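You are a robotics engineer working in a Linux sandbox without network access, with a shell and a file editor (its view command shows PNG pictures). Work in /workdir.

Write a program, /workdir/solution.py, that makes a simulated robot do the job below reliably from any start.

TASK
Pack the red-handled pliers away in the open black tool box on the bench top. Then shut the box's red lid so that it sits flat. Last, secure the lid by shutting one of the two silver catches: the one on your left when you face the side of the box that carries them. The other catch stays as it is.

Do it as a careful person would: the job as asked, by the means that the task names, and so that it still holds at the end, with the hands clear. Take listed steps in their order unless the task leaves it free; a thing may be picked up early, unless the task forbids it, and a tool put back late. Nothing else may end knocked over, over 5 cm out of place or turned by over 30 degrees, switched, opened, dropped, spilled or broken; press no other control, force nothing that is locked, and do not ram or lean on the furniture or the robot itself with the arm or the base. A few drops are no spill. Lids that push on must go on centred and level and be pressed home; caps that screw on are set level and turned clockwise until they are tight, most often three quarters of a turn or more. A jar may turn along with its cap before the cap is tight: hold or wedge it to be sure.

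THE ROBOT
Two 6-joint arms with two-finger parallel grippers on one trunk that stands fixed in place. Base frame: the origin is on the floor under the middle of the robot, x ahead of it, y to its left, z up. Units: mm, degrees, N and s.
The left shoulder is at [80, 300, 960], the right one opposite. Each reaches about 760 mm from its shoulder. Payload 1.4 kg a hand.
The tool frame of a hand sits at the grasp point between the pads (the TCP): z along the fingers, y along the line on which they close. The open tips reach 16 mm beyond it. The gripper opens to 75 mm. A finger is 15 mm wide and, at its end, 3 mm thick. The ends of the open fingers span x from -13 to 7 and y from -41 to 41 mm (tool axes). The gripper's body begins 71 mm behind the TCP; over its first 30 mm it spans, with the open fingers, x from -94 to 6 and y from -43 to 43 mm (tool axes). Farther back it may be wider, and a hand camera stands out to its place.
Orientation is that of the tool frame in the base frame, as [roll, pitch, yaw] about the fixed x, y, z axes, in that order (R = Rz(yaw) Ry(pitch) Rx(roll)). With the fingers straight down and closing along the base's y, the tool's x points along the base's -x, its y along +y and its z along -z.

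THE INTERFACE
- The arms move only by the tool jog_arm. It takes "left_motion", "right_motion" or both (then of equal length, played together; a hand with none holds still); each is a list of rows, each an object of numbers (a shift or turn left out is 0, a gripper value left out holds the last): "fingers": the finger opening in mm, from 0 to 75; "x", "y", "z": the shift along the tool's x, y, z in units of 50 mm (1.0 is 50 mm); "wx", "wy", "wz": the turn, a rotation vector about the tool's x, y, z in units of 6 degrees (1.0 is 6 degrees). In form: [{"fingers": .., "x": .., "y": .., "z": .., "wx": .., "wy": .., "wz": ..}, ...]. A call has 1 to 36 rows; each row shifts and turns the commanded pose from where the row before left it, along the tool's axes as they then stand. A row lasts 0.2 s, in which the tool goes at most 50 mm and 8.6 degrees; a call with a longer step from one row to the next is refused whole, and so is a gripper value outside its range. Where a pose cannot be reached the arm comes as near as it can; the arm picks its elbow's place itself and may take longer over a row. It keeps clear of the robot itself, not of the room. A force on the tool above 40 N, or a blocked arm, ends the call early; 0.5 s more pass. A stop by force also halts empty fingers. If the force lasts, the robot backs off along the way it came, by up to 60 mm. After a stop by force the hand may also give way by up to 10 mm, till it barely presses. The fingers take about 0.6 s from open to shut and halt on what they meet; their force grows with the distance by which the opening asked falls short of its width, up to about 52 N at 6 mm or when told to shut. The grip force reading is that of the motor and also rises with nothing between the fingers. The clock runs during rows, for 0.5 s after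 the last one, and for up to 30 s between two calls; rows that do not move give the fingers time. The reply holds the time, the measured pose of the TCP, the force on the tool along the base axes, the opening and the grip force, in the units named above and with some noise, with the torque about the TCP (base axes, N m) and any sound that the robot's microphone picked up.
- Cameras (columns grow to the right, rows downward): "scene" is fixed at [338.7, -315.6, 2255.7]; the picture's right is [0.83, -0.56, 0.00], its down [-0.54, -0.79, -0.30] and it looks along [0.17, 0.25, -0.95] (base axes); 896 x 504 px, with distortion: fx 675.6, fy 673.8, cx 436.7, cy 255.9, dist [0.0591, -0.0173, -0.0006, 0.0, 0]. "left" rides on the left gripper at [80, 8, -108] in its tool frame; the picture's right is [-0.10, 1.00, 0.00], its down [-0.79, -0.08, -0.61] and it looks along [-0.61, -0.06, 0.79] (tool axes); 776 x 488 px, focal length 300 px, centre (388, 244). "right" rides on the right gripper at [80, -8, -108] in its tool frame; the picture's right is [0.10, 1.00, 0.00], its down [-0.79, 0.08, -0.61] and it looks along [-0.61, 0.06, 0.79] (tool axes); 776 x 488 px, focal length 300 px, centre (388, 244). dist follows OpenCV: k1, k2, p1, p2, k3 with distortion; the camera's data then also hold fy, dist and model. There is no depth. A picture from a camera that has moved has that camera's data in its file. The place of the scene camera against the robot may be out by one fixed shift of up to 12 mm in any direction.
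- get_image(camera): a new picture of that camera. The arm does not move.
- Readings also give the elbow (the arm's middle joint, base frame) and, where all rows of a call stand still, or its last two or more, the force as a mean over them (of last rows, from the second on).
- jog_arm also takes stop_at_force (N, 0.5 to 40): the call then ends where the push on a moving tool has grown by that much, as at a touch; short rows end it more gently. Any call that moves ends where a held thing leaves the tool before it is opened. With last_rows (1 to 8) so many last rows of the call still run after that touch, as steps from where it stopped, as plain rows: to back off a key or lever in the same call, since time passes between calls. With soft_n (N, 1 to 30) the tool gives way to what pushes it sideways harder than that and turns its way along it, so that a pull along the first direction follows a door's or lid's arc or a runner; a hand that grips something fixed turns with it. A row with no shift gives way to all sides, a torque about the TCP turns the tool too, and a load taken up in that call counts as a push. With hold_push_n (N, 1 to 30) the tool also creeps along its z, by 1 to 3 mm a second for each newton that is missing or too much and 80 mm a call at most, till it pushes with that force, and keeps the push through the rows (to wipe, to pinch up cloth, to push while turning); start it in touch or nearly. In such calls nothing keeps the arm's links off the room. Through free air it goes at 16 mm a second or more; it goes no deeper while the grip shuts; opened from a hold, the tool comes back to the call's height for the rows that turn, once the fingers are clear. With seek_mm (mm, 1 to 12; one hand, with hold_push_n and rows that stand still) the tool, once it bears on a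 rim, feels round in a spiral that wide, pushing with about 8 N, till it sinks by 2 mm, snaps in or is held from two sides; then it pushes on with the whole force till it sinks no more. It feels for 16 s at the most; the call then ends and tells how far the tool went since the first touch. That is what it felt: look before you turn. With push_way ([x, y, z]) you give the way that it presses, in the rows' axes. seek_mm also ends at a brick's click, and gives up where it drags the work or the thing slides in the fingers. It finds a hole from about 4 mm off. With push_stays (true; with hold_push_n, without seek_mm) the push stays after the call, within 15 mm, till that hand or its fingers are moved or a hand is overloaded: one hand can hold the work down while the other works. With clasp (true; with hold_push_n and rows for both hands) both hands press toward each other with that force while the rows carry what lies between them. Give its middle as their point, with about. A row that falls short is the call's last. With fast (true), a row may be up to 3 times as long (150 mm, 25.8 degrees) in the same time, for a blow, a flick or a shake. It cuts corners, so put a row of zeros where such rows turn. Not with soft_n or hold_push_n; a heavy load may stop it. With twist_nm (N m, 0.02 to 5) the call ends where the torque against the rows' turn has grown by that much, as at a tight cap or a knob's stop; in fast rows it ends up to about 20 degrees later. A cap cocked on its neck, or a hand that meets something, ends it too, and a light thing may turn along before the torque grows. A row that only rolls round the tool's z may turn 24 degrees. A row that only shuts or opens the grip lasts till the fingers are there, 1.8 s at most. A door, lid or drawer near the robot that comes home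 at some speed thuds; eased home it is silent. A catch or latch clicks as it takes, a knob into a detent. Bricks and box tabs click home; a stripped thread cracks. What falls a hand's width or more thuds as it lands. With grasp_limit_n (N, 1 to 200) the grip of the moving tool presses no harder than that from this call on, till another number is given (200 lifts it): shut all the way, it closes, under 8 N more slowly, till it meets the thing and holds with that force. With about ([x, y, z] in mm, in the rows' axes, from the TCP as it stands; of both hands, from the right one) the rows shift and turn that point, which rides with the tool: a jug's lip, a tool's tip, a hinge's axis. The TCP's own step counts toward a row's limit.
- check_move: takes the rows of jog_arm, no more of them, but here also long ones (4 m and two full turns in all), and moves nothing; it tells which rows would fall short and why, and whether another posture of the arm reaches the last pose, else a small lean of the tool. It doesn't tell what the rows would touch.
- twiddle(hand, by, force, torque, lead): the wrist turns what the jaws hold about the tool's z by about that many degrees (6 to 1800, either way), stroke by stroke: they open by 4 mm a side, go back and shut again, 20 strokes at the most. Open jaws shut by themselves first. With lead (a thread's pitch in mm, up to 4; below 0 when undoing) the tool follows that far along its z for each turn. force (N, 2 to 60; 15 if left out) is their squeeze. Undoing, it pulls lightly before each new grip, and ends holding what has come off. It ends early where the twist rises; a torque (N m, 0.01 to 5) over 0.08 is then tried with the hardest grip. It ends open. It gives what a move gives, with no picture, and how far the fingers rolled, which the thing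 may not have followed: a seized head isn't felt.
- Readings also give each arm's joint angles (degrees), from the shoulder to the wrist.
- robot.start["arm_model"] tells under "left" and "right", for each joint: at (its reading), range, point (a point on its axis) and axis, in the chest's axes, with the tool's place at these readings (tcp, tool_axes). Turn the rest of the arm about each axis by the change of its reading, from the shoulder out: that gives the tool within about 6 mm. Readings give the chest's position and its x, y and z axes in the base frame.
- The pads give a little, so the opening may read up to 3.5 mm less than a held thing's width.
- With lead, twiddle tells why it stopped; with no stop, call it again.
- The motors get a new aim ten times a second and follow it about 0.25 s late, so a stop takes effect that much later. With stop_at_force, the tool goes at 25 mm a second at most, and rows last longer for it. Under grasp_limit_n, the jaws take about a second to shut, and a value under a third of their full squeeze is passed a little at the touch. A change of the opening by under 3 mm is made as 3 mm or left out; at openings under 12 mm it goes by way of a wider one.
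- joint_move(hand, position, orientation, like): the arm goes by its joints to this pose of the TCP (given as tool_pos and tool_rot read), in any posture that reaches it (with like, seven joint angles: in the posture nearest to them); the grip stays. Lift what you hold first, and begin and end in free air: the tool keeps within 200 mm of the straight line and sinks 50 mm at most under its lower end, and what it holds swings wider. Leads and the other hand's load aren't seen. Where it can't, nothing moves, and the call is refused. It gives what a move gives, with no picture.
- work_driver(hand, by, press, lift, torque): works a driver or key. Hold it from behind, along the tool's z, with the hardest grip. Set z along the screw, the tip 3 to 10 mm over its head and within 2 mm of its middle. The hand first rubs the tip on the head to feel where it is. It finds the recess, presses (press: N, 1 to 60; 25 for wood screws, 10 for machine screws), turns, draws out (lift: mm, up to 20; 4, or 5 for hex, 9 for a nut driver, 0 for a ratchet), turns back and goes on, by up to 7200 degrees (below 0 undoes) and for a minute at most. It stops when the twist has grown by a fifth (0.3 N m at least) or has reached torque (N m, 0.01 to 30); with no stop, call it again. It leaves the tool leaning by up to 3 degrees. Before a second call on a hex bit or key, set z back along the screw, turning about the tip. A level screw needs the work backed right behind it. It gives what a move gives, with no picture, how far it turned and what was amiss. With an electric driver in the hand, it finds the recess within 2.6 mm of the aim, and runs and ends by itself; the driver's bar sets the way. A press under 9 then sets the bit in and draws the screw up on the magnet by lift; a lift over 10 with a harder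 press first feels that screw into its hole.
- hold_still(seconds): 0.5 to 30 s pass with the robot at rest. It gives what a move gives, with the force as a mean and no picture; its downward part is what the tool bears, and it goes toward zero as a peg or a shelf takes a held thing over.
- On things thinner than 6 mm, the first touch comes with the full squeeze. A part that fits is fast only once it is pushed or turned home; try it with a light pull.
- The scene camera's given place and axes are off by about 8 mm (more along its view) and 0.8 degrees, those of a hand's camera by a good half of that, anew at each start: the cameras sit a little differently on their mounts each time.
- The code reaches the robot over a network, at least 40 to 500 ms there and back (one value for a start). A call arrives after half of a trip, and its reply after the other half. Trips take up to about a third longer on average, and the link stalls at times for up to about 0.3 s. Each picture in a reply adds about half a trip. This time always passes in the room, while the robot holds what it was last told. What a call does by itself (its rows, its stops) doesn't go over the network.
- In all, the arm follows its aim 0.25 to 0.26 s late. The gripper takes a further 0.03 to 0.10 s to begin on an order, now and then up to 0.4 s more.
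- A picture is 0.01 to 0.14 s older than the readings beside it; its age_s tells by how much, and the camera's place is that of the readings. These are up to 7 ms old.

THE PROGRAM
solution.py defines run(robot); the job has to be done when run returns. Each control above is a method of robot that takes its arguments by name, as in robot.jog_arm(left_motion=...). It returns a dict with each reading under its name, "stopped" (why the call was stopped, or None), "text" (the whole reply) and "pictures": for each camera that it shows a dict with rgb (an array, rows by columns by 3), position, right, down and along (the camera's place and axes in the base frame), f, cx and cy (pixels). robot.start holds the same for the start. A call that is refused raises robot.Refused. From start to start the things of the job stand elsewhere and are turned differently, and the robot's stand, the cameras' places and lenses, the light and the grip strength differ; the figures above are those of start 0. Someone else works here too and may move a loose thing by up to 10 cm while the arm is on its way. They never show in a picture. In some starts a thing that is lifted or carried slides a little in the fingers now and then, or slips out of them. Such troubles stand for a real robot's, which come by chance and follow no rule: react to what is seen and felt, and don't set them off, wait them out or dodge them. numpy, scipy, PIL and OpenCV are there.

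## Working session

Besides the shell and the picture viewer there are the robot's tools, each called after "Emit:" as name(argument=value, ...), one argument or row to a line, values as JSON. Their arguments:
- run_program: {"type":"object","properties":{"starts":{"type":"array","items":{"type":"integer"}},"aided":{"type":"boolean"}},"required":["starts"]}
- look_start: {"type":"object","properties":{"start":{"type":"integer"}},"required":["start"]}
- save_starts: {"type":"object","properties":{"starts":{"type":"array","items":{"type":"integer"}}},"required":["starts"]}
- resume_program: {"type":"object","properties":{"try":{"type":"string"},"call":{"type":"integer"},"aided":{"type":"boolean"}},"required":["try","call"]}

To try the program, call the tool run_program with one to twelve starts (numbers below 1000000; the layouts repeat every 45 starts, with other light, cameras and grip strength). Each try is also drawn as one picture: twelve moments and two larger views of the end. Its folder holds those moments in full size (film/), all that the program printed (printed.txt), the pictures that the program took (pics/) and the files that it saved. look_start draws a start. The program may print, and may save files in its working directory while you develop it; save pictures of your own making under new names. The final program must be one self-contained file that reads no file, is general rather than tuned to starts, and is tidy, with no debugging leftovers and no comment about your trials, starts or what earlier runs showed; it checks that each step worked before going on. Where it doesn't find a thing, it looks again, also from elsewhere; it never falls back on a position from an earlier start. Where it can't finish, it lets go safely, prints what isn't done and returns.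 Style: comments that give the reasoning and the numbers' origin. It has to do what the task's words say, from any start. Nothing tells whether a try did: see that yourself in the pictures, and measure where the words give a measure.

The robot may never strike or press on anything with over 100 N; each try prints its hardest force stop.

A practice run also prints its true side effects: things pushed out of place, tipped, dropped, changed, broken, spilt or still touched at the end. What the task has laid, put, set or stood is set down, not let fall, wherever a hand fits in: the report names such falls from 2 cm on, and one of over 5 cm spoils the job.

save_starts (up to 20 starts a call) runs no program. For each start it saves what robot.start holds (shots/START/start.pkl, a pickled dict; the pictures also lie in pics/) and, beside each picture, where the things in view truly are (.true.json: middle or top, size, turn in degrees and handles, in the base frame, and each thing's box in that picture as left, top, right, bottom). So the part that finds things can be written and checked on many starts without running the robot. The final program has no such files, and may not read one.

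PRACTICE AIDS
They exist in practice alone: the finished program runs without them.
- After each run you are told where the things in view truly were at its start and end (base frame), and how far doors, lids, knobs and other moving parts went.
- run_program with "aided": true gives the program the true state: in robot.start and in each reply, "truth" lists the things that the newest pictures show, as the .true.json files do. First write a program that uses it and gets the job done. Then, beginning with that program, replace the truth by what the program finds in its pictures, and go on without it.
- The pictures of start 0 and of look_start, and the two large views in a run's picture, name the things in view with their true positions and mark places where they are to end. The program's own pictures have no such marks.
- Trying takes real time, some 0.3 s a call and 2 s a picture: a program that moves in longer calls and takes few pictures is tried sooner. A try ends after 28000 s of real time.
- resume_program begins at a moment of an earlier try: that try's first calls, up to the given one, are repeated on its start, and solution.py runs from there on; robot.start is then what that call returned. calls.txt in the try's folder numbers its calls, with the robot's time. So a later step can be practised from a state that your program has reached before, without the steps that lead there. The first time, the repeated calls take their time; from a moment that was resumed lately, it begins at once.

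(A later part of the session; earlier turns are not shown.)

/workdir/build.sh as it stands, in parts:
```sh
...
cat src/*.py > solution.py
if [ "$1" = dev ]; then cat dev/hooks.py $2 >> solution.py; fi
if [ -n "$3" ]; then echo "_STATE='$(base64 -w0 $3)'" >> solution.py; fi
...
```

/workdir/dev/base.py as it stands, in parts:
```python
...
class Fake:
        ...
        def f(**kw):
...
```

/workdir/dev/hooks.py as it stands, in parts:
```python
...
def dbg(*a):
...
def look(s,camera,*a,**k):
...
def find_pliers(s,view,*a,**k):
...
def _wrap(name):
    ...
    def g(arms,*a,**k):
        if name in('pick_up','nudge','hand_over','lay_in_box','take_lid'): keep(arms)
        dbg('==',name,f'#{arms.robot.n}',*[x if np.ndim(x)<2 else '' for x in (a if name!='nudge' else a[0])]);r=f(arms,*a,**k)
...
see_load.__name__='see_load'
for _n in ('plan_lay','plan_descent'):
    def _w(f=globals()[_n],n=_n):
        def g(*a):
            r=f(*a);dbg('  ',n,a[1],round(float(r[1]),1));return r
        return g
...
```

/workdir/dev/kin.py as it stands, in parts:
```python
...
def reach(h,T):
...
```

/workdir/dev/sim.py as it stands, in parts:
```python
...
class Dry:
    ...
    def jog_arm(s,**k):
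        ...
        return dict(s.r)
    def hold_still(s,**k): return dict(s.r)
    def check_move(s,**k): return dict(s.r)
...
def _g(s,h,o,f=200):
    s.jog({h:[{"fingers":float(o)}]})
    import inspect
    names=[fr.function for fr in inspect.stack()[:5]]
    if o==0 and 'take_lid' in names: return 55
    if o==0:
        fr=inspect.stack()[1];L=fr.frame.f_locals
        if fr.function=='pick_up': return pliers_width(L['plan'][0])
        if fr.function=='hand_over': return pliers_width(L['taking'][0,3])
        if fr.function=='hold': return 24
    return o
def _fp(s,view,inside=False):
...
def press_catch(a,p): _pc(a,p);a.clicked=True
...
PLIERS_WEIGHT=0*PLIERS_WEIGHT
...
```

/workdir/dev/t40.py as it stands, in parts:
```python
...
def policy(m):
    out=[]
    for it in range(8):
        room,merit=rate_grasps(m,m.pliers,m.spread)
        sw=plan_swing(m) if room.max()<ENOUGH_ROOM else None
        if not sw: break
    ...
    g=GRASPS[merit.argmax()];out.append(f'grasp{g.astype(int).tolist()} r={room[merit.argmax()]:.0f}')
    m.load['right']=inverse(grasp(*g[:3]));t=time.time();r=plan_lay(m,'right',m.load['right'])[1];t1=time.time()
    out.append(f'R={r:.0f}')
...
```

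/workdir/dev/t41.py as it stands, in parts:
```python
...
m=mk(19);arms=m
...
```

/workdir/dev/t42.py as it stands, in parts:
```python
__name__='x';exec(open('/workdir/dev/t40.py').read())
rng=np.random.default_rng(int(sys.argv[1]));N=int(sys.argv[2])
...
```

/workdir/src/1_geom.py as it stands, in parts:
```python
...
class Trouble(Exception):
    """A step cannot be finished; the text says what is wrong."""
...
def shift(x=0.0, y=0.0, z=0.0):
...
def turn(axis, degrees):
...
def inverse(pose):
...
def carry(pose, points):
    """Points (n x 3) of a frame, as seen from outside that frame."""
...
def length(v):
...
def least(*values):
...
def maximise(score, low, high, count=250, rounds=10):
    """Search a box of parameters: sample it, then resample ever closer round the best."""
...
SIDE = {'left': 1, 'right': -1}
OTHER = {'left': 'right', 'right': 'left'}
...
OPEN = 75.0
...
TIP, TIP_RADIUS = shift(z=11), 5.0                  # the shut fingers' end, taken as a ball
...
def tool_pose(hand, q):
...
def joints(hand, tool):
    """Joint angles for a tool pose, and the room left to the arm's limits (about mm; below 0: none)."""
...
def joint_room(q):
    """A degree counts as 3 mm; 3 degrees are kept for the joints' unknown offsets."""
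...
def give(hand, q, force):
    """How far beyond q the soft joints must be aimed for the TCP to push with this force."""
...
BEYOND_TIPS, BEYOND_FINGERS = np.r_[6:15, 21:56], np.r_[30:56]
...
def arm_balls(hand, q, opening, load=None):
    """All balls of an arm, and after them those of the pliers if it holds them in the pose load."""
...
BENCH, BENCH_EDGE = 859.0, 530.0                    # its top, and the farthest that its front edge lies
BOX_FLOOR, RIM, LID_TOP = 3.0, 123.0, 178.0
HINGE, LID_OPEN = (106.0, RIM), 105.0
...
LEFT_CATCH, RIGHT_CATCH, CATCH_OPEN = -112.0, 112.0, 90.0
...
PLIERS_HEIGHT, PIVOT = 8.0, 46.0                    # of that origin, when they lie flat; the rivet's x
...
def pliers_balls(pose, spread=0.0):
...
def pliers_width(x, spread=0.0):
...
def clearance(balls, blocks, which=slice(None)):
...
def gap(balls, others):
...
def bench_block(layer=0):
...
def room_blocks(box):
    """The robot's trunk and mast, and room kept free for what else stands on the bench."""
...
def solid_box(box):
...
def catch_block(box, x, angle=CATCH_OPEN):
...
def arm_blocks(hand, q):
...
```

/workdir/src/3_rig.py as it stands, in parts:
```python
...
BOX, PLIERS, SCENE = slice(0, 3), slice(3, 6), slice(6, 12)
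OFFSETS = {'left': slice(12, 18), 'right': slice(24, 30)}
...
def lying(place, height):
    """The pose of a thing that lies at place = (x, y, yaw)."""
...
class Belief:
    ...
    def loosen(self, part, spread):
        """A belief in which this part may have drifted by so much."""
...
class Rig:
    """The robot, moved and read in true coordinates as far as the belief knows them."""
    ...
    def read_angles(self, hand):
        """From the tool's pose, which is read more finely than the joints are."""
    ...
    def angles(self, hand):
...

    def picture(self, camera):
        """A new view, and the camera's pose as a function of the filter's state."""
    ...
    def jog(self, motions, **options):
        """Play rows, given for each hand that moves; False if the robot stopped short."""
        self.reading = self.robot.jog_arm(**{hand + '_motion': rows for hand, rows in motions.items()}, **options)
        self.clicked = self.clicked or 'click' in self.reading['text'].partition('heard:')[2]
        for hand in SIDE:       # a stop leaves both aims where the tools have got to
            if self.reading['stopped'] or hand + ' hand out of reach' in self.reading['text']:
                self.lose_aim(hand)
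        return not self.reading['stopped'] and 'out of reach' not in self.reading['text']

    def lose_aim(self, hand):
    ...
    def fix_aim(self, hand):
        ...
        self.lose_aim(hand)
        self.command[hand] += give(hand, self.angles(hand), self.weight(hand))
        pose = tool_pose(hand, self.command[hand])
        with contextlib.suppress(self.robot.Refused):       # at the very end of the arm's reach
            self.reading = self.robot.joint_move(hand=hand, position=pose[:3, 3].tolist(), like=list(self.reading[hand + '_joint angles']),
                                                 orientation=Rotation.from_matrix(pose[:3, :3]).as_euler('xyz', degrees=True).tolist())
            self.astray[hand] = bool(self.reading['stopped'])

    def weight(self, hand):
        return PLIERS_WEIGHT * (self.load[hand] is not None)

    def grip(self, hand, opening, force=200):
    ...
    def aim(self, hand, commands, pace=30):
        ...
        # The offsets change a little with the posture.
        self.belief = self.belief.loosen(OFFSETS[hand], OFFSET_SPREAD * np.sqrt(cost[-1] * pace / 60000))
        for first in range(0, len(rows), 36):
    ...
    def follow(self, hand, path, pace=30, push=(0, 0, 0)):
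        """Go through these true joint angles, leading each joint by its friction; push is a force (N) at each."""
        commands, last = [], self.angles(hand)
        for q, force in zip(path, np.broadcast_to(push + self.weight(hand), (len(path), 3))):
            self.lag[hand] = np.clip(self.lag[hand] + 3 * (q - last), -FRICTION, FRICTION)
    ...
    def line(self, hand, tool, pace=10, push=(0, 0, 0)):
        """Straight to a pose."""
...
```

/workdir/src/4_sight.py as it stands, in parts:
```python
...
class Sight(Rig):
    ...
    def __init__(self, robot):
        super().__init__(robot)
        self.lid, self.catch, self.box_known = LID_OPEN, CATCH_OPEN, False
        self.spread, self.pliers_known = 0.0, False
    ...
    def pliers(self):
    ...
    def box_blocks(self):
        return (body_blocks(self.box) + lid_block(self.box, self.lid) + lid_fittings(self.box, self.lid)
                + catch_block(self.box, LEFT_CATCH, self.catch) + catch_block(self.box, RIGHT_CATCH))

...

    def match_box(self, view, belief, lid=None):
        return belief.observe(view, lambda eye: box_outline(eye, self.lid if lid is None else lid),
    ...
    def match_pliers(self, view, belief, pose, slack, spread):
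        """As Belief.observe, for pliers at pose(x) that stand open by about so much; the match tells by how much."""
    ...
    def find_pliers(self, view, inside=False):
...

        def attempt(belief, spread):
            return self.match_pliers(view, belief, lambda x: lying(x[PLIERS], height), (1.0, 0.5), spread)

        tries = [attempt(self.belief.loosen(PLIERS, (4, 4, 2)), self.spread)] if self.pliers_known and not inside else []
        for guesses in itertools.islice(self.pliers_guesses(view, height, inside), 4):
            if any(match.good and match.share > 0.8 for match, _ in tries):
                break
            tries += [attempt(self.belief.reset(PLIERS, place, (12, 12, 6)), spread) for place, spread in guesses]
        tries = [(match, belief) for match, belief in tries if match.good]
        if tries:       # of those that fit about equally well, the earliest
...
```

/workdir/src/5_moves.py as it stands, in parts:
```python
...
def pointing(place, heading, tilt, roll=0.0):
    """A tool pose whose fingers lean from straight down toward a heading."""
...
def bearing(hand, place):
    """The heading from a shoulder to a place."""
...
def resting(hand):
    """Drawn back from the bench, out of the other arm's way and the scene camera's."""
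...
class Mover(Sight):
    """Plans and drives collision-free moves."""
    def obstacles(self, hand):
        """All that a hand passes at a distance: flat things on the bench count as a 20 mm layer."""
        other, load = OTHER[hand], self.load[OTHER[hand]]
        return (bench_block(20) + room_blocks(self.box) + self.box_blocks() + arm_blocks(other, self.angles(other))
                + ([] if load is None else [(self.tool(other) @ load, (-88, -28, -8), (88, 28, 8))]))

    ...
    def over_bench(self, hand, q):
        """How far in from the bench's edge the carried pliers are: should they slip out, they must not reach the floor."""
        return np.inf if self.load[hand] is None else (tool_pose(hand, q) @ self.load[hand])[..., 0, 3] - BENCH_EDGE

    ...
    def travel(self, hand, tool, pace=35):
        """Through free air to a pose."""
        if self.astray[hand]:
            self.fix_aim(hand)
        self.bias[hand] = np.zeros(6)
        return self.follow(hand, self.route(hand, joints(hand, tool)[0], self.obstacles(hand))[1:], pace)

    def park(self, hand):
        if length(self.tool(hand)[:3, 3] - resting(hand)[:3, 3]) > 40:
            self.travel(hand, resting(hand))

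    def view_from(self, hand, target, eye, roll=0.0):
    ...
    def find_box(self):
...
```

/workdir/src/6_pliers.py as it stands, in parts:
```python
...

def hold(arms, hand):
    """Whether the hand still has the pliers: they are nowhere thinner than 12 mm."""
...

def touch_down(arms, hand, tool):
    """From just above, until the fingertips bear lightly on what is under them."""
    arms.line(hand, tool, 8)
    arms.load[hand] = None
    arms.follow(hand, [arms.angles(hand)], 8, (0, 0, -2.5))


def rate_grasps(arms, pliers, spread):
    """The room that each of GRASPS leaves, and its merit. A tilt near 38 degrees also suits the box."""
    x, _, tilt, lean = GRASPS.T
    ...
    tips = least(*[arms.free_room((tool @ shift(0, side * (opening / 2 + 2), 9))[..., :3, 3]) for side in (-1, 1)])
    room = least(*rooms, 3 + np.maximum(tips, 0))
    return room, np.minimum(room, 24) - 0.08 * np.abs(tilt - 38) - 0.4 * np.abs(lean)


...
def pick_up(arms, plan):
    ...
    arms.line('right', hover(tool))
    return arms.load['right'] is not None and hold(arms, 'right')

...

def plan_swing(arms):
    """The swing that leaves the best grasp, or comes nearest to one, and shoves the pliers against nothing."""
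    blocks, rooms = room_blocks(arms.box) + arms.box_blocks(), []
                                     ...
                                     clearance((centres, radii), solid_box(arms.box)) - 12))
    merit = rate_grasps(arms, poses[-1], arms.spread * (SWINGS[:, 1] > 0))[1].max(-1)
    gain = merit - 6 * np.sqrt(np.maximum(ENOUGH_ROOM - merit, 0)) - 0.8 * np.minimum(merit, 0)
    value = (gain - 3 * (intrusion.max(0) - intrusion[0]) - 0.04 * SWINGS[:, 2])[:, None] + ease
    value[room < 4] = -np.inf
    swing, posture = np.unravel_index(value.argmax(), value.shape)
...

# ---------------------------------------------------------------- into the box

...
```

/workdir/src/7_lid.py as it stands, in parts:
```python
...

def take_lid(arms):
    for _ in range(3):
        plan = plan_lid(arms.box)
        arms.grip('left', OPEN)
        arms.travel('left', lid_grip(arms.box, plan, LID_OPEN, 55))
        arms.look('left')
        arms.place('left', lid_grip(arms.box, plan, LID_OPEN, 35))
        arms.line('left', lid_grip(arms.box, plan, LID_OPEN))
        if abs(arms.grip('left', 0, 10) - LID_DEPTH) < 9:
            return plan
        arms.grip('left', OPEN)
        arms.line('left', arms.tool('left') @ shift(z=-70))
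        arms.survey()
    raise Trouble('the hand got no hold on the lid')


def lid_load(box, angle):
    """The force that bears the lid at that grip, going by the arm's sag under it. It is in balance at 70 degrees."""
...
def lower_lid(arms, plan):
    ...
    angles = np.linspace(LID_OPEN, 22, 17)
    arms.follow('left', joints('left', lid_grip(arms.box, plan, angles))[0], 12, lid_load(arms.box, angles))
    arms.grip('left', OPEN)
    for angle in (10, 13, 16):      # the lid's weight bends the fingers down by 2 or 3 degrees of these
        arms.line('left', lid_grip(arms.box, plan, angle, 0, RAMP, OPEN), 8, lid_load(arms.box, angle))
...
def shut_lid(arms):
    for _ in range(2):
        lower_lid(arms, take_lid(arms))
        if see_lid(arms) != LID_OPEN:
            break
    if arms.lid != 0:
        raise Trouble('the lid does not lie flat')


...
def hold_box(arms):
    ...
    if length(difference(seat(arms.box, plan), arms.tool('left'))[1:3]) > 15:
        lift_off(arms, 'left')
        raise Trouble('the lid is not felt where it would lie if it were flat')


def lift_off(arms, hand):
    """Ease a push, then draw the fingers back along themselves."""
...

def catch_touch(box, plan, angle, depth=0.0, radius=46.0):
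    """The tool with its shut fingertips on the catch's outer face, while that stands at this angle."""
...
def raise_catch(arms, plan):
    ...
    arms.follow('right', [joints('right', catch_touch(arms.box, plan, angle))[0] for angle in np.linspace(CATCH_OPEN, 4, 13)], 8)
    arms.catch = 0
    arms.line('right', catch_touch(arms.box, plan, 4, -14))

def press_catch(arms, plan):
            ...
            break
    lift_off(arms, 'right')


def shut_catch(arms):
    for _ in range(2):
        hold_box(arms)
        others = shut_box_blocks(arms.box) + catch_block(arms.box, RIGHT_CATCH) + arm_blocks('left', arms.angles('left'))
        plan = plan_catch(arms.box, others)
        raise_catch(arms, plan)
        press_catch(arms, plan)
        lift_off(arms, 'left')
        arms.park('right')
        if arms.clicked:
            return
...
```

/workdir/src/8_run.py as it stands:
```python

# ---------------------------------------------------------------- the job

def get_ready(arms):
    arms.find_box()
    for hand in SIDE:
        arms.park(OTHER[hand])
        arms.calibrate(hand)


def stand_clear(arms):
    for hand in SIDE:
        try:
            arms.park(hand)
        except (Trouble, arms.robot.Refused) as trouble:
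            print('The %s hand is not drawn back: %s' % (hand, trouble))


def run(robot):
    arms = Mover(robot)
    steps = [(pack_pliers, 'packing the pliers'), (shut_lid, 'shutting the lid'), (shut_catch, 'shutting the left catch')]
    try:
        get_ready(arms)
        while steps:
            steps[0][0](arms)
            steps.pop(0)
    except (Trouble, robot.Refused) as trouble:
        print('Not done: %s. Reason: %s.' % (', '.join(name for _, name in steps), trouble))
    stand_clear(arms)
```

```bash
cd /workdir && mkdir -p old && cp -r src old/src_035 && python3 - <<'EOF'
def sub(path,*pairs):
    s=open(path).read()
    for a,b in pairs:
        assert s.count(a)==1,(path,a,s.count(a))
        s=s.replace(a,b)
    open(path,'w').write(s)
sub('src/3_rig.py',
("""        self.reading = self.robot.jog_arm(**{hand + '_motion': rows for hand, rows in motions.items()}, **options)
        self.clicked = self.clicked or 'click' in self.reading['text'].partition('heard:')[2]
        for hand in SIDE:       # a stop leaves both aims where the tools have got to
            if self.reading['stopped'] or hand + ' hand out of reach' in self.reading['text']:
                self.lose_aim(hand)
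        return not self.reading['stopped'] and 'out of reach' not in self.reading['text']
""","""        return self.note(self.robot.jog_arm(**{hand + '_motion': rows for hand, rows in motions.items()}, **options))

    def note(self, reading):
        self.reading = reading
        self.clicked = self.clicked or 'click' in reading['text'].partition('heard:')[2]
        for hand in SIDE:
            if self.opening(hand) < 9:      # the pliers are nowhere thinner than 13 mm, so they have slipped out
                self.load[hand] = None
            if reading['stopped'] or hand + ' hand out of reach' in reading['text']:
                self.lose_aim(hand)         # a stop leaves both aims where the tools have got to
        return not reading['stopped'] and 'out of reach' not in reading['text']
"""),
("""        self.command[hand] += give(hand, self.angles(hand), self.weight(hand))
        pose = tool_pose(hand, self.command[hand])
        with contextlib.suppress(self.robot.Refused):       # at the very end of the arm's reach
            self.reading = self.robot.joint_move(hand=hand, position=pose[:3, 3].tolist(), like=list(self.reading[hand + '_joint angles']),
                                                 orientation=Rotation.from_matrix(pose[:3, :3]).as_euler('xyz', degrees=True).tolist())
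            self.astray[hand] = bool(self.reading['stopped'])

    def weight(self, hand):
        return PLIERS_WEIGHT * (self.load[hand] is not None)
""","""        command = self.command[hand] + give(hand, self.angles(hand), PLIERS_WEIGHT * self.holds(hand))
        pose = tool_pose(hand, command)
        turned = Rotation.from_matrix(pose[:3, :3]).as_euler('xyz', degrees=True)
        with contextlib.suppress(self.robot.Refused):       # as at the very end of the arm's reach
            if self.note(self.robot.joint_move(hand=hand, position=pose[:3, 3].tolist(), orientation=turned.tolist(),
                                               like=list(self.reading[hand + '_joint angles']))):
                self.command[hand], self.astray[hand] = command, False
"""),
("push + self.weight(hand)","push + PLIERS_WEIGHT * self.holds(hand)"),
("""    def picture(self, camera):""","""    def holds(self, hand):
        return self.load[hand] is not None

    def picture(self, camera):"""),
("pace / 60000","pace / 25000"))
sub('src/4_sight.py',
("self.lid, self.catch, self.box_known = LID_OPEN, CATCH_OPEN, False","self.lid, self.box_known = LID_OPEN, False"),
("catch_block(self.box, LEFT_CATCH, self.catch)","catch_block(self.box, LEFT_CATCH)"),
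("""    def match_box(self, view, belief, lid=None):""","""    def box_stayed(self, hand):
        \"\"\"A last look before the hand closes in. It refines the box's place, unless someone has moved that altogether.\"\"\"
        ends = [(-200, 0, 0), (200, 0, 0)]
        before = carry(self.box, ends)
        if not self.look(hand).has_box:
            self.look('scene')
        return length(carry(self.box, ends) - before).max() < 20

    def match_box(self, view, belief, lid=None):"""),
("""        def attempt(belief, spread):
            return self.match_pliers(view, belief, lambda x: lying(x[PLIERS], height), (1.0, 0.5), spread)

        tries = [attempt(self.belief.loosen(PLIERS, (4, 4, 2)), self.spread)] if self.pliers_known and not inside else []
""","""        def attempt(belief, spread):
            return self.match_pliers(view, belief, lambda x: lying(x[PLIERS], height), (1.0, 0.5), spread)

        tries = []
        if self.pliers_known and not inside:
            tries.append(attempt(self.belief.loosen(PLIERS, (4, 4, 2)), self.spread))
            match = tries[0][0]     # where they are expected, less will do: from close by only part of them shows
            match.good = match.found >= 25 and match.share > 0.5
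"""))
sub('src/5_moves.py',
("""        other, load = OTHER[hand], self.load[OTHER[hand]]
""","""        other = OTHER[hand]
"""),
("([] if load is None else [(self.tool(other) @ load, (-88, -28, -8), (88, 28, 8))])","([(self.tool(other) @ self.load[other], (-88, -28, -8), (88, 28, 8))] if self.holds(other) else [])"),
("return np.inf if self.load[hand] is None else (tool_pose(hand, q) @ self.load[hand])[..., 0, 3] - BENCH_EDGE","return (tool_pose(hand, q) @ self.load[hand])[..., 0, 3] - BENCH_EDGE if self.holds(hand) else np.inf"),
("""        \"\"\"Through free air to a pose.\"\"\"
        if self.astray[hand]:
            self.fix_aim(hand)
        self.bias[hand] = np.zeros(6)
        return self.follow(hand, self.route(hand, joints(hand, tool)[0], self.obstacles(hand))[1:], pace)
""","""        \"\"\"Through free air to a pose. A slip in either hand stops the robot, but is no reason not to go on.\"\"\"
        for _ in range(3):
            if self.astray[hand]:
                self.fix_aim(hand)
            self.bias[hand] = np.zeros(6)
            path = self.route(hand, joints(hand, tool)[0], self.obstacles(hand))
            if self.follow(hand, path[1:], pace) or length((self.tool(hand) - tool)[:3, 3]) < 20:
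                return
            if 'left the tool' not in (self.reading['stopped'] or ''):
                break
        raise Trouble('the %s arm was stopped on its way' % hand)
"""),
("""    def park(self, hand):
        if length(self.tool(hand)[:3, 3] - resting(hand)[:3, 3]) > 40:
            self.travel(hand, resting(hand))
""","""    def parked(self, hand):
        return length((self.tool(hand) - resting(hand))[:3, 3]) < 40

    def park(self, hand):
        if not self.parked(hand) and not self.holds(hand):
            self.travel(hand, resting(hand))

    def lift_off(self, hand):
        \"\"\"Ease a push, then draw the fingers back along themselves.\"\"\"
        clear = self.tool(hand) @ shift(z=-50)
        for _ in range(3):      # the robot stops once if it takes the lid for a held thing that slips
            if self.follow(hand, [self.angles(hand)], 12) and self.line(hand, clear):
                break
"""))
s=open('src/7_lid.py').read()
a=s.index('def take_lid(arms):');b=s.index('def lid_load(')
s=s[:a]+'''def take_lid(arms):
    plan = plan_lid(arms.box)
    arms.grip('left', OPEN)
    arms.travel('left', lid_grip(arms.box, plan, LID_OPEN, 55))
    if not arms.box_stayed('left'):
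        raise Trouble('the box was moved')
    arms.place('left', lid_grip(arms.box, plan, LID_OPEN, 35))
    arms.line('left', lid_grip(arms.box, plan, LID_OPEN))
    if abs(arms.grip('left', 0, 10) - LID_DEPTH) > 9:
        raise Trouble('the hand got no hold on the lid')
    return plan


'''+s[b:]
a=s.index('def lift_off(arms, hand):');b=s.index('def catch_touch(')
s=s[:a]+s[b:]
a=s.index('def shut_catch(arms):')
s=s[:a]+'''def shut_catch(arms):
    if not arms.clicked:
        hold_box(arms)
        others = shut_box_blocks(arms.box) + catch_block(arms.box, RIGHT_CATCH) + arm_blocks('left', arms.angles('left'))
        plan = plan_catch(arms.box, others)
        raise_catch(arms, plan)
        press_catch(arms, plan)
    if not arms.clicked:
        raise Trouble('the catch did not click home')
'''
open('src/7_lid.py','w').write(s)
sub('src/7_lid.py',
("""    arms.follow('left', joints('left', lid_grip(arms.box, plan, angles))[0], 12, lid_load(arms.box, angles))
    arms.grip('left', OPEN)
""","""    path, loads = joints('left', lid_grip(arms.box, plan, angles))[0], lid_load(arms.box, angles)
    for _ in range(3):      # after a stop, on from where the hand has got to
        reached = length(path - arms.angles('left')).argmin()
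        if arms.follow('left', path[reached:], 12, loads[reached:]) or arms.opening('left') < 10:
            break
    if arms.opening('left') < 10 or length(path - arms.angles('left')).argmin() < len(path) - 3:
        raise Trouble('the lid could not be led down')
    arms.grip('left', OPEN)
"""),
("""    for _ in range(2):
        lower_lid(arms, take_lid(arms))
        if see_lid(arms) != LID_OPEN:
            break
    if arms.lid != 0:
        raise Trouble('the lid does not lie flat')
""","""    if see_lid(arms) == LID_OPEN:
        lower_lid(arms, take_lid(arms))
        see_lid(arms)
    if arms.lid != 0:
        raise Trouble('the lid does not lie flat')
    arms.clicked = False        # only what is heard from now on can be the catch
"""),
("""    arms.look('left')
    arms.place('left', seat(""","""    if not arms.box_stayed('left'):
        raise Trouble('the box was moved')
    arms.place('left', seat("""),
("""        lift_off(arms, 'left')
        raise Trouble('the lid is not felt""","""        raise Trouble('the lid is not felt"""),
("""    arms.catch = 0
""",""),
("""            break
    lift_off(arms, 'right')
""","""            break
"""))

s=open('src/6_pliers.py').read()
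a=s.index('def hold(arms, hand):');b=s.index('def touch_down(')
s=s[:a]+s[b:]
a=s.index('# ---------------------------------------------------------------- into the box')
s=s[:a]+'''# ---------------------------------------------------------------- laying the pliers down

def box_floor(arms):
    return arms.box @ shift(z=BOX_FLOOR)


def plan_lay(arms, hand, load, spot):
    """Joint angles at which this hand has the pliers lying near a spot, and the room that they leave."""
    blocks, level = room_blocks(arms.box) + arms.box_blocks(), spot[2, 3]
    opening = grasp_opening(inverse(load)[0, 3], 0) - 8

    def lowered(plan):
        x, y, veer, tilt, roll = np.moveaxis(plan, -1, 0)
        place = (spot @ shift(x, y))[..., :3, 3]
        tool = pointing(place, bearing(hand, place) + veer, tilt, roll)
        tips = carry(tool, [(0, side * (opening / 2 - 7), 11) for side in (-1, 1)]), TIP_RADIUS
        lowest = least(*[(centres[..., 2] - radii).min(-1) for centres, radii in (pliers_balls(tool @ load), tips)])
        return shift(z=level - lowest) @ tool

    def rate(plan):
        tool = lowered(plan)
        q, room = joints(hand, tool)
        balls = arm_balls(hand, q, opening, load)
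        room = least(room + 2, clearance(balls, blocks), 12 + clearance(balls, bench_block(level - BENCH), BEYOND_FINGERS), 24)
        # One end may touch first. Their middle then has this far to sink; 20 mm would count as a fall.
        sink = (tool @ load @ shift(12))[..., 2, 3] - level - PLIERS_HEIGHT
        return room - 0.2 * sink - 2 * np.maximum(sink - 16, 0)

    plan, room = maximise(rate, (-70, -50, -35, 30, -60), (30, 50, 35, 62, 60), 250, 12)
    return joints(hand, lowered(plan))[0], room


def plan_descent(arms, hand, bottom):
    """A path of joint angles from above the box's rim down to the angles bottom."""
    blocks, t = room_blocks(arms.box) + arms.box_blocks(), np.linspace(1, 0, 9)[:, None]

    def score(top):
        q = bottom + t[:-1] * (top[:, None] - bottom)
        balls = arms.balls(hand, q)
        rising = clearance(balls, bench_block(BOX_FLOOR)) + 30 - 110 * t[:-1, 0]
        on_the_way = least(clearance(balls, blocks) + 5 - 15 * t[:-1, 0], rising, joint_room(q), arms.over_bench(hand, q)).min(-1)
        above = clearance(arms.balls(hand, top), solid_box(arms.box))
        return least(on_the_way, above - 5, 2 * (top[:, 2] - 20), 25) - 0.02 * length(top - bottom)

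    top, _ = maximise(score, bottom - (15, 50, 15, 60, 25, 25), bottom + (15, 0, 50, 30, 25, 25), 150, 12)
    return bottom + t * (top - bottom)


def lay_down(arms, hand, spot):
    box, path = arms.box, plan_descent(arms, hand, plan_lay(arms, hand, arms.load[hand], spot)[0])
    arms.travel(hand, tool_pose(hand, path[0]), 25)
    if not arms.holds(hand) or not arms.box_stayed(hand):
        return
    tools = arms.box @ inverse(box) @ tool_pose(hand, path)
    path, opening = joints(hand, tools)[0], min(arms.opening(hand) + 18, OPEN)
    arms.place(hand, tools[0], 4)
    if arms.follow(hand, path[1:-1], 12) and touch_down(arms, hand, tools[-1]):
        # In a slack grip the pliers turn and sink till they lie flat, however they have slid on the way.
        arms.grip(hand, 0, 2)
        arms.grip(hand, opening)
    reached = min(length(path - arms.angles(hand)).argmin(), len(path) - 2)
    arms.follow(hand, path[reached::-1], 12)
    if arms.holds(hand):
        raise Trouble('the hand does not get down far enough to let go')


def put_back(arms, hand):
    """If the job is given up: onto the bench in front of the catches, which both arms reach."""
    lay_down(arms, hand, shift(620, arms.box[1, 3] - 270, BENCH))


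# ---------------------------------------------------------------- from hand to hand
# The pliers lie within the right arm's reach only, but often only the left arm reaches the box's floor.

def plan_handover(arms):
    """The room that it leaves, here and in the box; the right tool's pose; the face of the pliers that the left comes from, and its grasp."""
    load, held = arms.load['right'], inverse(arms.load['right'])
    blocks, plans = bench_block(20) + room_blocks(arms.box) + arms.box_blocks() + solid_box(arms.box), []
    for face in (0, 180):       # the hands meet in a V on the same face, or side by side on opposite faces
        taking = grasp(JAWS if held[0, 3] < 0 else HANDLES, face + 180 * (held[0, 0] < 0), 40) @ shift(z=4)

        def score(q):
            giver = tool_pose('right', q)
            taker, rooms = giver @ load @ turn('x', face) @ taking, [arms.over_bench('right', q) - 25]
            for giver_back, taker_back in ((0, 70), (0, 0), (60, 0)):
                right, right_room = joints('right', giver @ shift(z=-giver_back))
                left, left_room = joints('left', taker @ shift(z=-taker_back))
                balls = arm_balls('right', right, OPEN, load if taker_back else None), arm_balls('left', left, OPEN)
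                rooms += [gap(*balls), least(right_room, left_room, clearance(balls[0], blocks), clearance(balls[1], blocks)) - 10]
            return least(*rooms, 30) - 0.02 * (giver[:, 2, 3] - 1050)

        q, room = maximise(score, (-60, -10, 30, -80, 10, -110), (10, 80, 140, 80, 170, 110), 120, 12)
        in_box = plan_lay(arms, 'left', inverse(taking), box_floor(arms))[1]
        plans.append((min(room - 4, in_box), tool_pose('right', q), face, taking))
    return max(plans, key=lambda plan: plan[0] - plan[2] / 90)


def see_load(arms):
    """The left camera measures how the pliers sit in the right hand, since they may have slid."""
    view, q, load = arms.picture('left'), arms.read_angles('right'), arms.load['right']
    match, belief = arms.match_pliers(view, arms.belief, lambda x: tool_pose('right', q + x[OFFSETS['right']]) @ load, (4, 5), 0.0)
    if match.good:
        arms.belief = belief
        arms.load['right'] = inverse(arms.tool('right')) @ view.pose_for(belief.x) @ match.place(match.d)


def hand_over(arms, giver, face, taking):
    def taker():
        return arms.tool('right') @ arms.load['right'] @ turn('x', face) @ taking

    arms.grip('left', OPEN)
    arms.travel('right', giver, 25)
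    for _ in range(3):
        if arms.holds('right'):
            arms.travel('left', taker() @ shift(z=-70))
        if not arms.holds('right'):
            return
        see_load(arms)
        tool = taker()
        arms.place('left', tool @ shift(z=-35), 3)
        arms.line('left', tool, 8)
        if abs(arms.grip('left', 0) - pliers_width(taking[0, 3])) < 6:
            arms.load = {'left': inverse(taking), 'right': None}
            for hand in SIDE:       # the weight passes from one soft arm to the other
                arms.follow(hand, [arms.angles(hand)], 8)
            arms.grip('right', OPEN)
            arms.line('right', arms.tool('right') @ shift(z=-60))
            arms.park('right')
            return
        arms.grip('left', OPEN)
        arms.line('left', tool @ shift(z=-70))
    raise Trouble('the left hand does not get hold of the pliers')


# ---------------------------------------------------------------- packing the pliers

def see_on_bench(arms):
    """Find the pliers with the right hand's camera: where they were, where the scene camera has them, or anywhere within reach."""
    def look_at(place):
        eye = (shift(*place) @ turn('z', bearing('right', place)) @ shift(-130, 0, 240))[:3, 3]
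        return arms.find_pliers(arms.view_from('right', place, eye))

    arms.park('left')
    if arms.pliers_known and look_at(arms.pliers[:3, 3]):
        return True
    if arms.find_pliers(arms.survey()) and look_at(arms.pliers[:3, 3]):
        return True
    return any(look_at(np.array([660, y, BENCH])) and look_at(arms.pliers[:3, 3]) for y in (-500, -300, -100))


def see_in_box(arms, hand):
    for eye in ((-200, -20, 360), (-120, -60, 400)):
        if arms.find_pliers(arms.view_from(hand, *carry(arms.box, [(-20, 0, 0), eye])), inside=True):
            return True
    return arms.find_pliers(arms.survey(), inside=True)


def rate_lays(arms):
    """How much room each of GRASPS would cost in the box. None does if the left hand can take the pliers there."""
    left = plan_lay(arms, 'left', inverse(grasp(JAWS, 180, 40)), box_floor(arms))[1]
    if left > ENOUGH_ROOM:
        return np.zeros(len(GRASPS))
    rooms = np.array([plan_lay(arms, 'right', inverse(grasp(*plan)), box_floor(arms))[1] for plan in GRASPS[::3]])
    rooms = np.repeat(np.minimum(np.maximum(rooms, left), ENOUGH_ROOM + 4), 3)
    return rooms.max() - rooms


def take_pliers(arms):
    """Get the pliers into the right hand. False if they are nowhere on the bench."""
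    cost, failures = rate_lays(arms), np.zeros(len(GRASPS))
    for _ in range(12):
        if not see_on_bench(arms):
            return False
        room, merit = rate_grasps(arms, arms.pliers, arms.spread, cost + 2.5 * failures)
        swing = plan_swing(arms, cost, merit.max()) if room.max() < ENOUGH_ROOM else None
        if swing:
            nudge(arms, swing)
            failures[:] = 0
        elif room.max() < 3:
            raise Trouble('the pliers lie where the hand cannot get at them')
        elif pick_up(arms, GRASPS[merit.argmax()]):
            return True
        else:
            failures += (GRASPS[:, :2] == GRASPS[merit.argmax(), :2]).all(1)
    raise Trouble('the hand gets no hold on the pliers')


def pack_pliers(arms):
    for _ in range(6):
        if not any(map(arms.holds, SIDE)) and not take_pliers(arms):
            if see_in_box(arms, 'right'):       # they may have slipped out right over it
                return
            raise Trouble('the pliers were not found')
        if arms.holds('right'):
            room = plan_lay(arms, 'right', arms.load['right'], box_floor(arms))[1]
            if room < ENOUGH_ROOM:
                left_room, *handover = plan_handover(arms)
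                if left_room > room + 2:
                    hand_over(arms, *handover)
        for hand in filter(arms.holds, SIDE):
            lay_down(arms, hand, box_floor(arms))
            if not arms.holds(hand) and see_in_box(arms, hand):
                arms.park('right')
                return
    raise Trouble('the pliers did not get into the box')
'''
open('src/6_pliers.py','w').write(s)
sub('src/6_pliers.py',
("""    \"\"\"From just above, until the fingertips bear lightly on what is under them.\"\"\"
    arms.line(hand, tool, 8)
    arms.load[hand] = None
    arms.follow(hand, [arms.angles(hand)], 8, (0, 0, -2.5))
""","""    \"\"\"From just above, until the fingertips or their load bear lightly on what is under them. False if that is too high up.\"\"\"
    arms.line(hand, tool, 8)
    if (arms.tool(hand) - tool)[2, 3] > 35:
        return False
    arms.load[hand] = None
    arms.follow(hand, [arms.angles(hand)], 8, (0, 0, -2.5))
    return True
"""),
("""def rate_grasps(arms, pliers, spread):
    \"\"\"The room that each of GRASPS leaves, and its merit. A tilt near 38 degrees also suits the box.\"\"\"""","""def rate_grasps(arms, pliers, spread, cost):
    \"\"\"The room that each of GRASPS leaves, and its merit. One with a high cost is only a last resort.\"\"\""""),
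("""    room = least(*rooms, 3 + np.maximum(tips, 0))
    return room, np.minimum(room, 24) - 0.08 * np.abs(tilt - 38) - 0.4 * np.abs(lean)
""","""    room = least(*rooms, 3 + np.maximum(tips, 0), np.maximum(30 - 3 * cost, 4))
    return room, np.minimum(room, 24) - 0.5 * cost - 0.08 * np.abs(tilt - 38) - 0.4 * np.abs(lean)
"""),
("""    return arms.load['right'] is not None and hold(arms, 'right')""","""    return arms.holds('right')"""),
("""def plan_swing(arms):
    \"\"\"The swing that leaves the best grasp, or comes nearest to one, and shoves the pliers against nothing.\"\"\"""","""def plan_swing(arms, cost, merit_now):
    \"\"\"The swing that leaves the best grasp, or comes nearest to one, and shoves the pliers against nothing. None if none helps.\"\"\""""),
("arms.spread * (SWINGS[:, 1] > 0))[1]","arms.spread * (SWINGS[:, 1] > 0), cost)[1]"),
("value[room < 4] = -np.inf","value[(room < 4) | (merit < merit_now + 3)[:, None]] = -np.inf"))
open('src/8_run.py','w').write('''

# ---------------------------------------------------------------- the job

def get_ready(arms):
    arms.find_box()
    for hand in SIDE:
        arms.park(OTHER[hand])
        arms.calibrate(hand)


def stand_clear(arms):
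    """Draw back from whatever the hands are at, the one that pushes first. A hand with the pliers keeps them."""
    for hand in ('right', 'left'):
        if not arms.parked(hand) and not arms.holds(hand):
            if arms.reading[hand + '_grip_force'] > 5 and arms.opening(hand) > 9:
                arms.grip(hand, OPEN)
            arms.lift_off(hand)
    for hand in ('right', 'left'):
        arms.park(hand)


def attempt(arms, step, *more):
    """Carry out a step; what went wrong, if anything."""
    try:
        step(arms, *more)
    except (Trouble, arms.robot.Refused) as trouble:
        return str(trouble)


STEPS = [(get_ready, 'finding the tool box'), (pack_pliers, 'packing the pliers'),
         (shut_lid, 'shutting the lid'), (shut_catch, 'shutting the left catch')]


def run(robot):
    arms = Mover(robot)
    for i, (step, _) in enumerate(STEPS):
        for _ in range(4):      # each step takes up its work from whatever state it finds
            trouble = attempt(arms, step)
            if not trouble:
                break
            if arms.box_known:
                attempt(arms, stand_clear)
                attempt(arms, Mover.survey)
        else:
            print('Not done: %s; %s.' % (', '.join(name for _, name in STEPS[i:]), trouble))
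            break
    for hand in filter(arms.holds, SIDE):
        if attempt(arms, put_back, hand) or arms.holds(hand):
            print('The %s hand still has the pliers, as it found no place to set them down.' % hand)
    if arms.box_known and attempt(arms, stand_clear):
        print('The hands are not drawn back.')
''')
s=open('dev/hooks.py').read()
s=s.replace("'lay_in_box'","'lay_down'").replace("('plan_lay','plan_descent')","('plan_lay',)")
s=s.replace("r=f(*a);dbg('  ',n,a[1],round(float(r[1]),1));return r","""r=f(*a)
            import inspect
            if 'rate_lays' not in [x.function for x in inspect.stack()[:4]]: dbg('  ',n,a[1],round(float(r[1]),1))
            return r""")
s+='''
_at=attempt
def attempt(arms,step,*more):
    t=_at(arms,step,*more)
    if t: dbg('TROUBLE',step.__name__,t);print('trouble:',t)
    return t
_fa=Rig.fix_aim
def fix_aim(s,hand): _fa(s,hand);dbg(f'   #{s.robot.n} fix_aim',hand,not s.astray[hand])
Rig.fix_aim=fix_aim
STEPS=[(globals()[f.__name__] if f.__name__!='g' else f,n) for f,n in STEPS]
'''
open('dev/hooks.py','w').write(s)
s=open('dev/sim.py').read()
s=s.replace("    def hold_still(s","    def joint_move(s,**k): return dict(s.r)\n    def hold_still(s")
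s=s.replace("""        if fr.function=='pick_up': return pliers_width(L['plan'][0])
        if fr.function=='hand_over': return pliers_width(L['taking'][0,3])
        if fr.function=='hold': return 24
""","""        if fr.function=='pick_up': o=pliers_width(L['plan'][0])
        if fr.function=='hand_over': o=pliers_width(L['taking'][0,3])
        if o: s.jog({h:[{"fingers":float(o)}]})
""").replace("if o==0 and 'take_lid' in names: return 55","if o==0 and 'take_lid' in names: s.jog({h:[{'fingers':55.}]});return 55")
open('dev/sim.py','w').write(s)
s=open('dev/t40.py').read()
s=s.replace("    out=[]\n","    out=[];cost=rate_lays(m)\n").replace("rate_grasps(m,m.pliers,m.spread)","rate_grasps(m,m.pliers,m.spread,cost)").replace("plan_swing(m)","plan_swing(m,cost,merit.max())").replace("m.load['right'])[1]","m.load['right'],box_floor(m))[1]")
open('dev/t40.py','w').write(s)
EOF
./build.sh dev && (OMP_NUM_THREADS=1 timeout 550 python3 dev/sim.py 0 1 28 2>&1 | tail -20); grep -v "look\|grip\|truth" /tmp/dry/dbg.txt | tail -70 | cut -c1-120 | sed 's/err.*//' | grep -v " to \["
```

```text
1780 solution.py
0 dry ok 13.6
1 dry ok 18.7
28 dry ok 18.7
   #97 squeeze ('left', 18, array([-111. ,   89.2,  153.2])) ('right', 16, array([-109.7, -127.3,  148.8]))
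   #98 squeeze ('left', 30, array([-111. ,   89.2,  153.2])) ('right', 29, array([-109.7, -127.3,  148.8]))
  KEPT 9
== pick_up #9 [-26.   0.  43.   0.]
   plan_lay right 9.4
   plan_lay left -2.8
   plan_lay left -3.0
  KEPT 19
== lay_down #19 right 
   plan_lay right 9.4
  KEPT 37
== take_lid #37
== lower_lid #46 [-50.   -0.  -11.6]
== shut_catch #54
== hold_box #54
== raise_catch #61 [50.  74.2 70.  54.9 95. ]
== press_catch #68 [50.  74.2 70.  54.9 95. ]
   #74 squeeze ('left', 12, array([-110.1,   88. ,  157.4])) ('right', 10, array([-108.9, -128.1,  155.9]))
   #75 squeeze ('left', 18, array([-110.1,   88. ,  157.4])) ('right', 16, array([-108.9, -128.1,  155.9]))
   #76 squeeze ('left', 30, array([-110.1,   88. ,  157.4])) ('right', 29, array([-108.9, -128.1,  155.9]))
```

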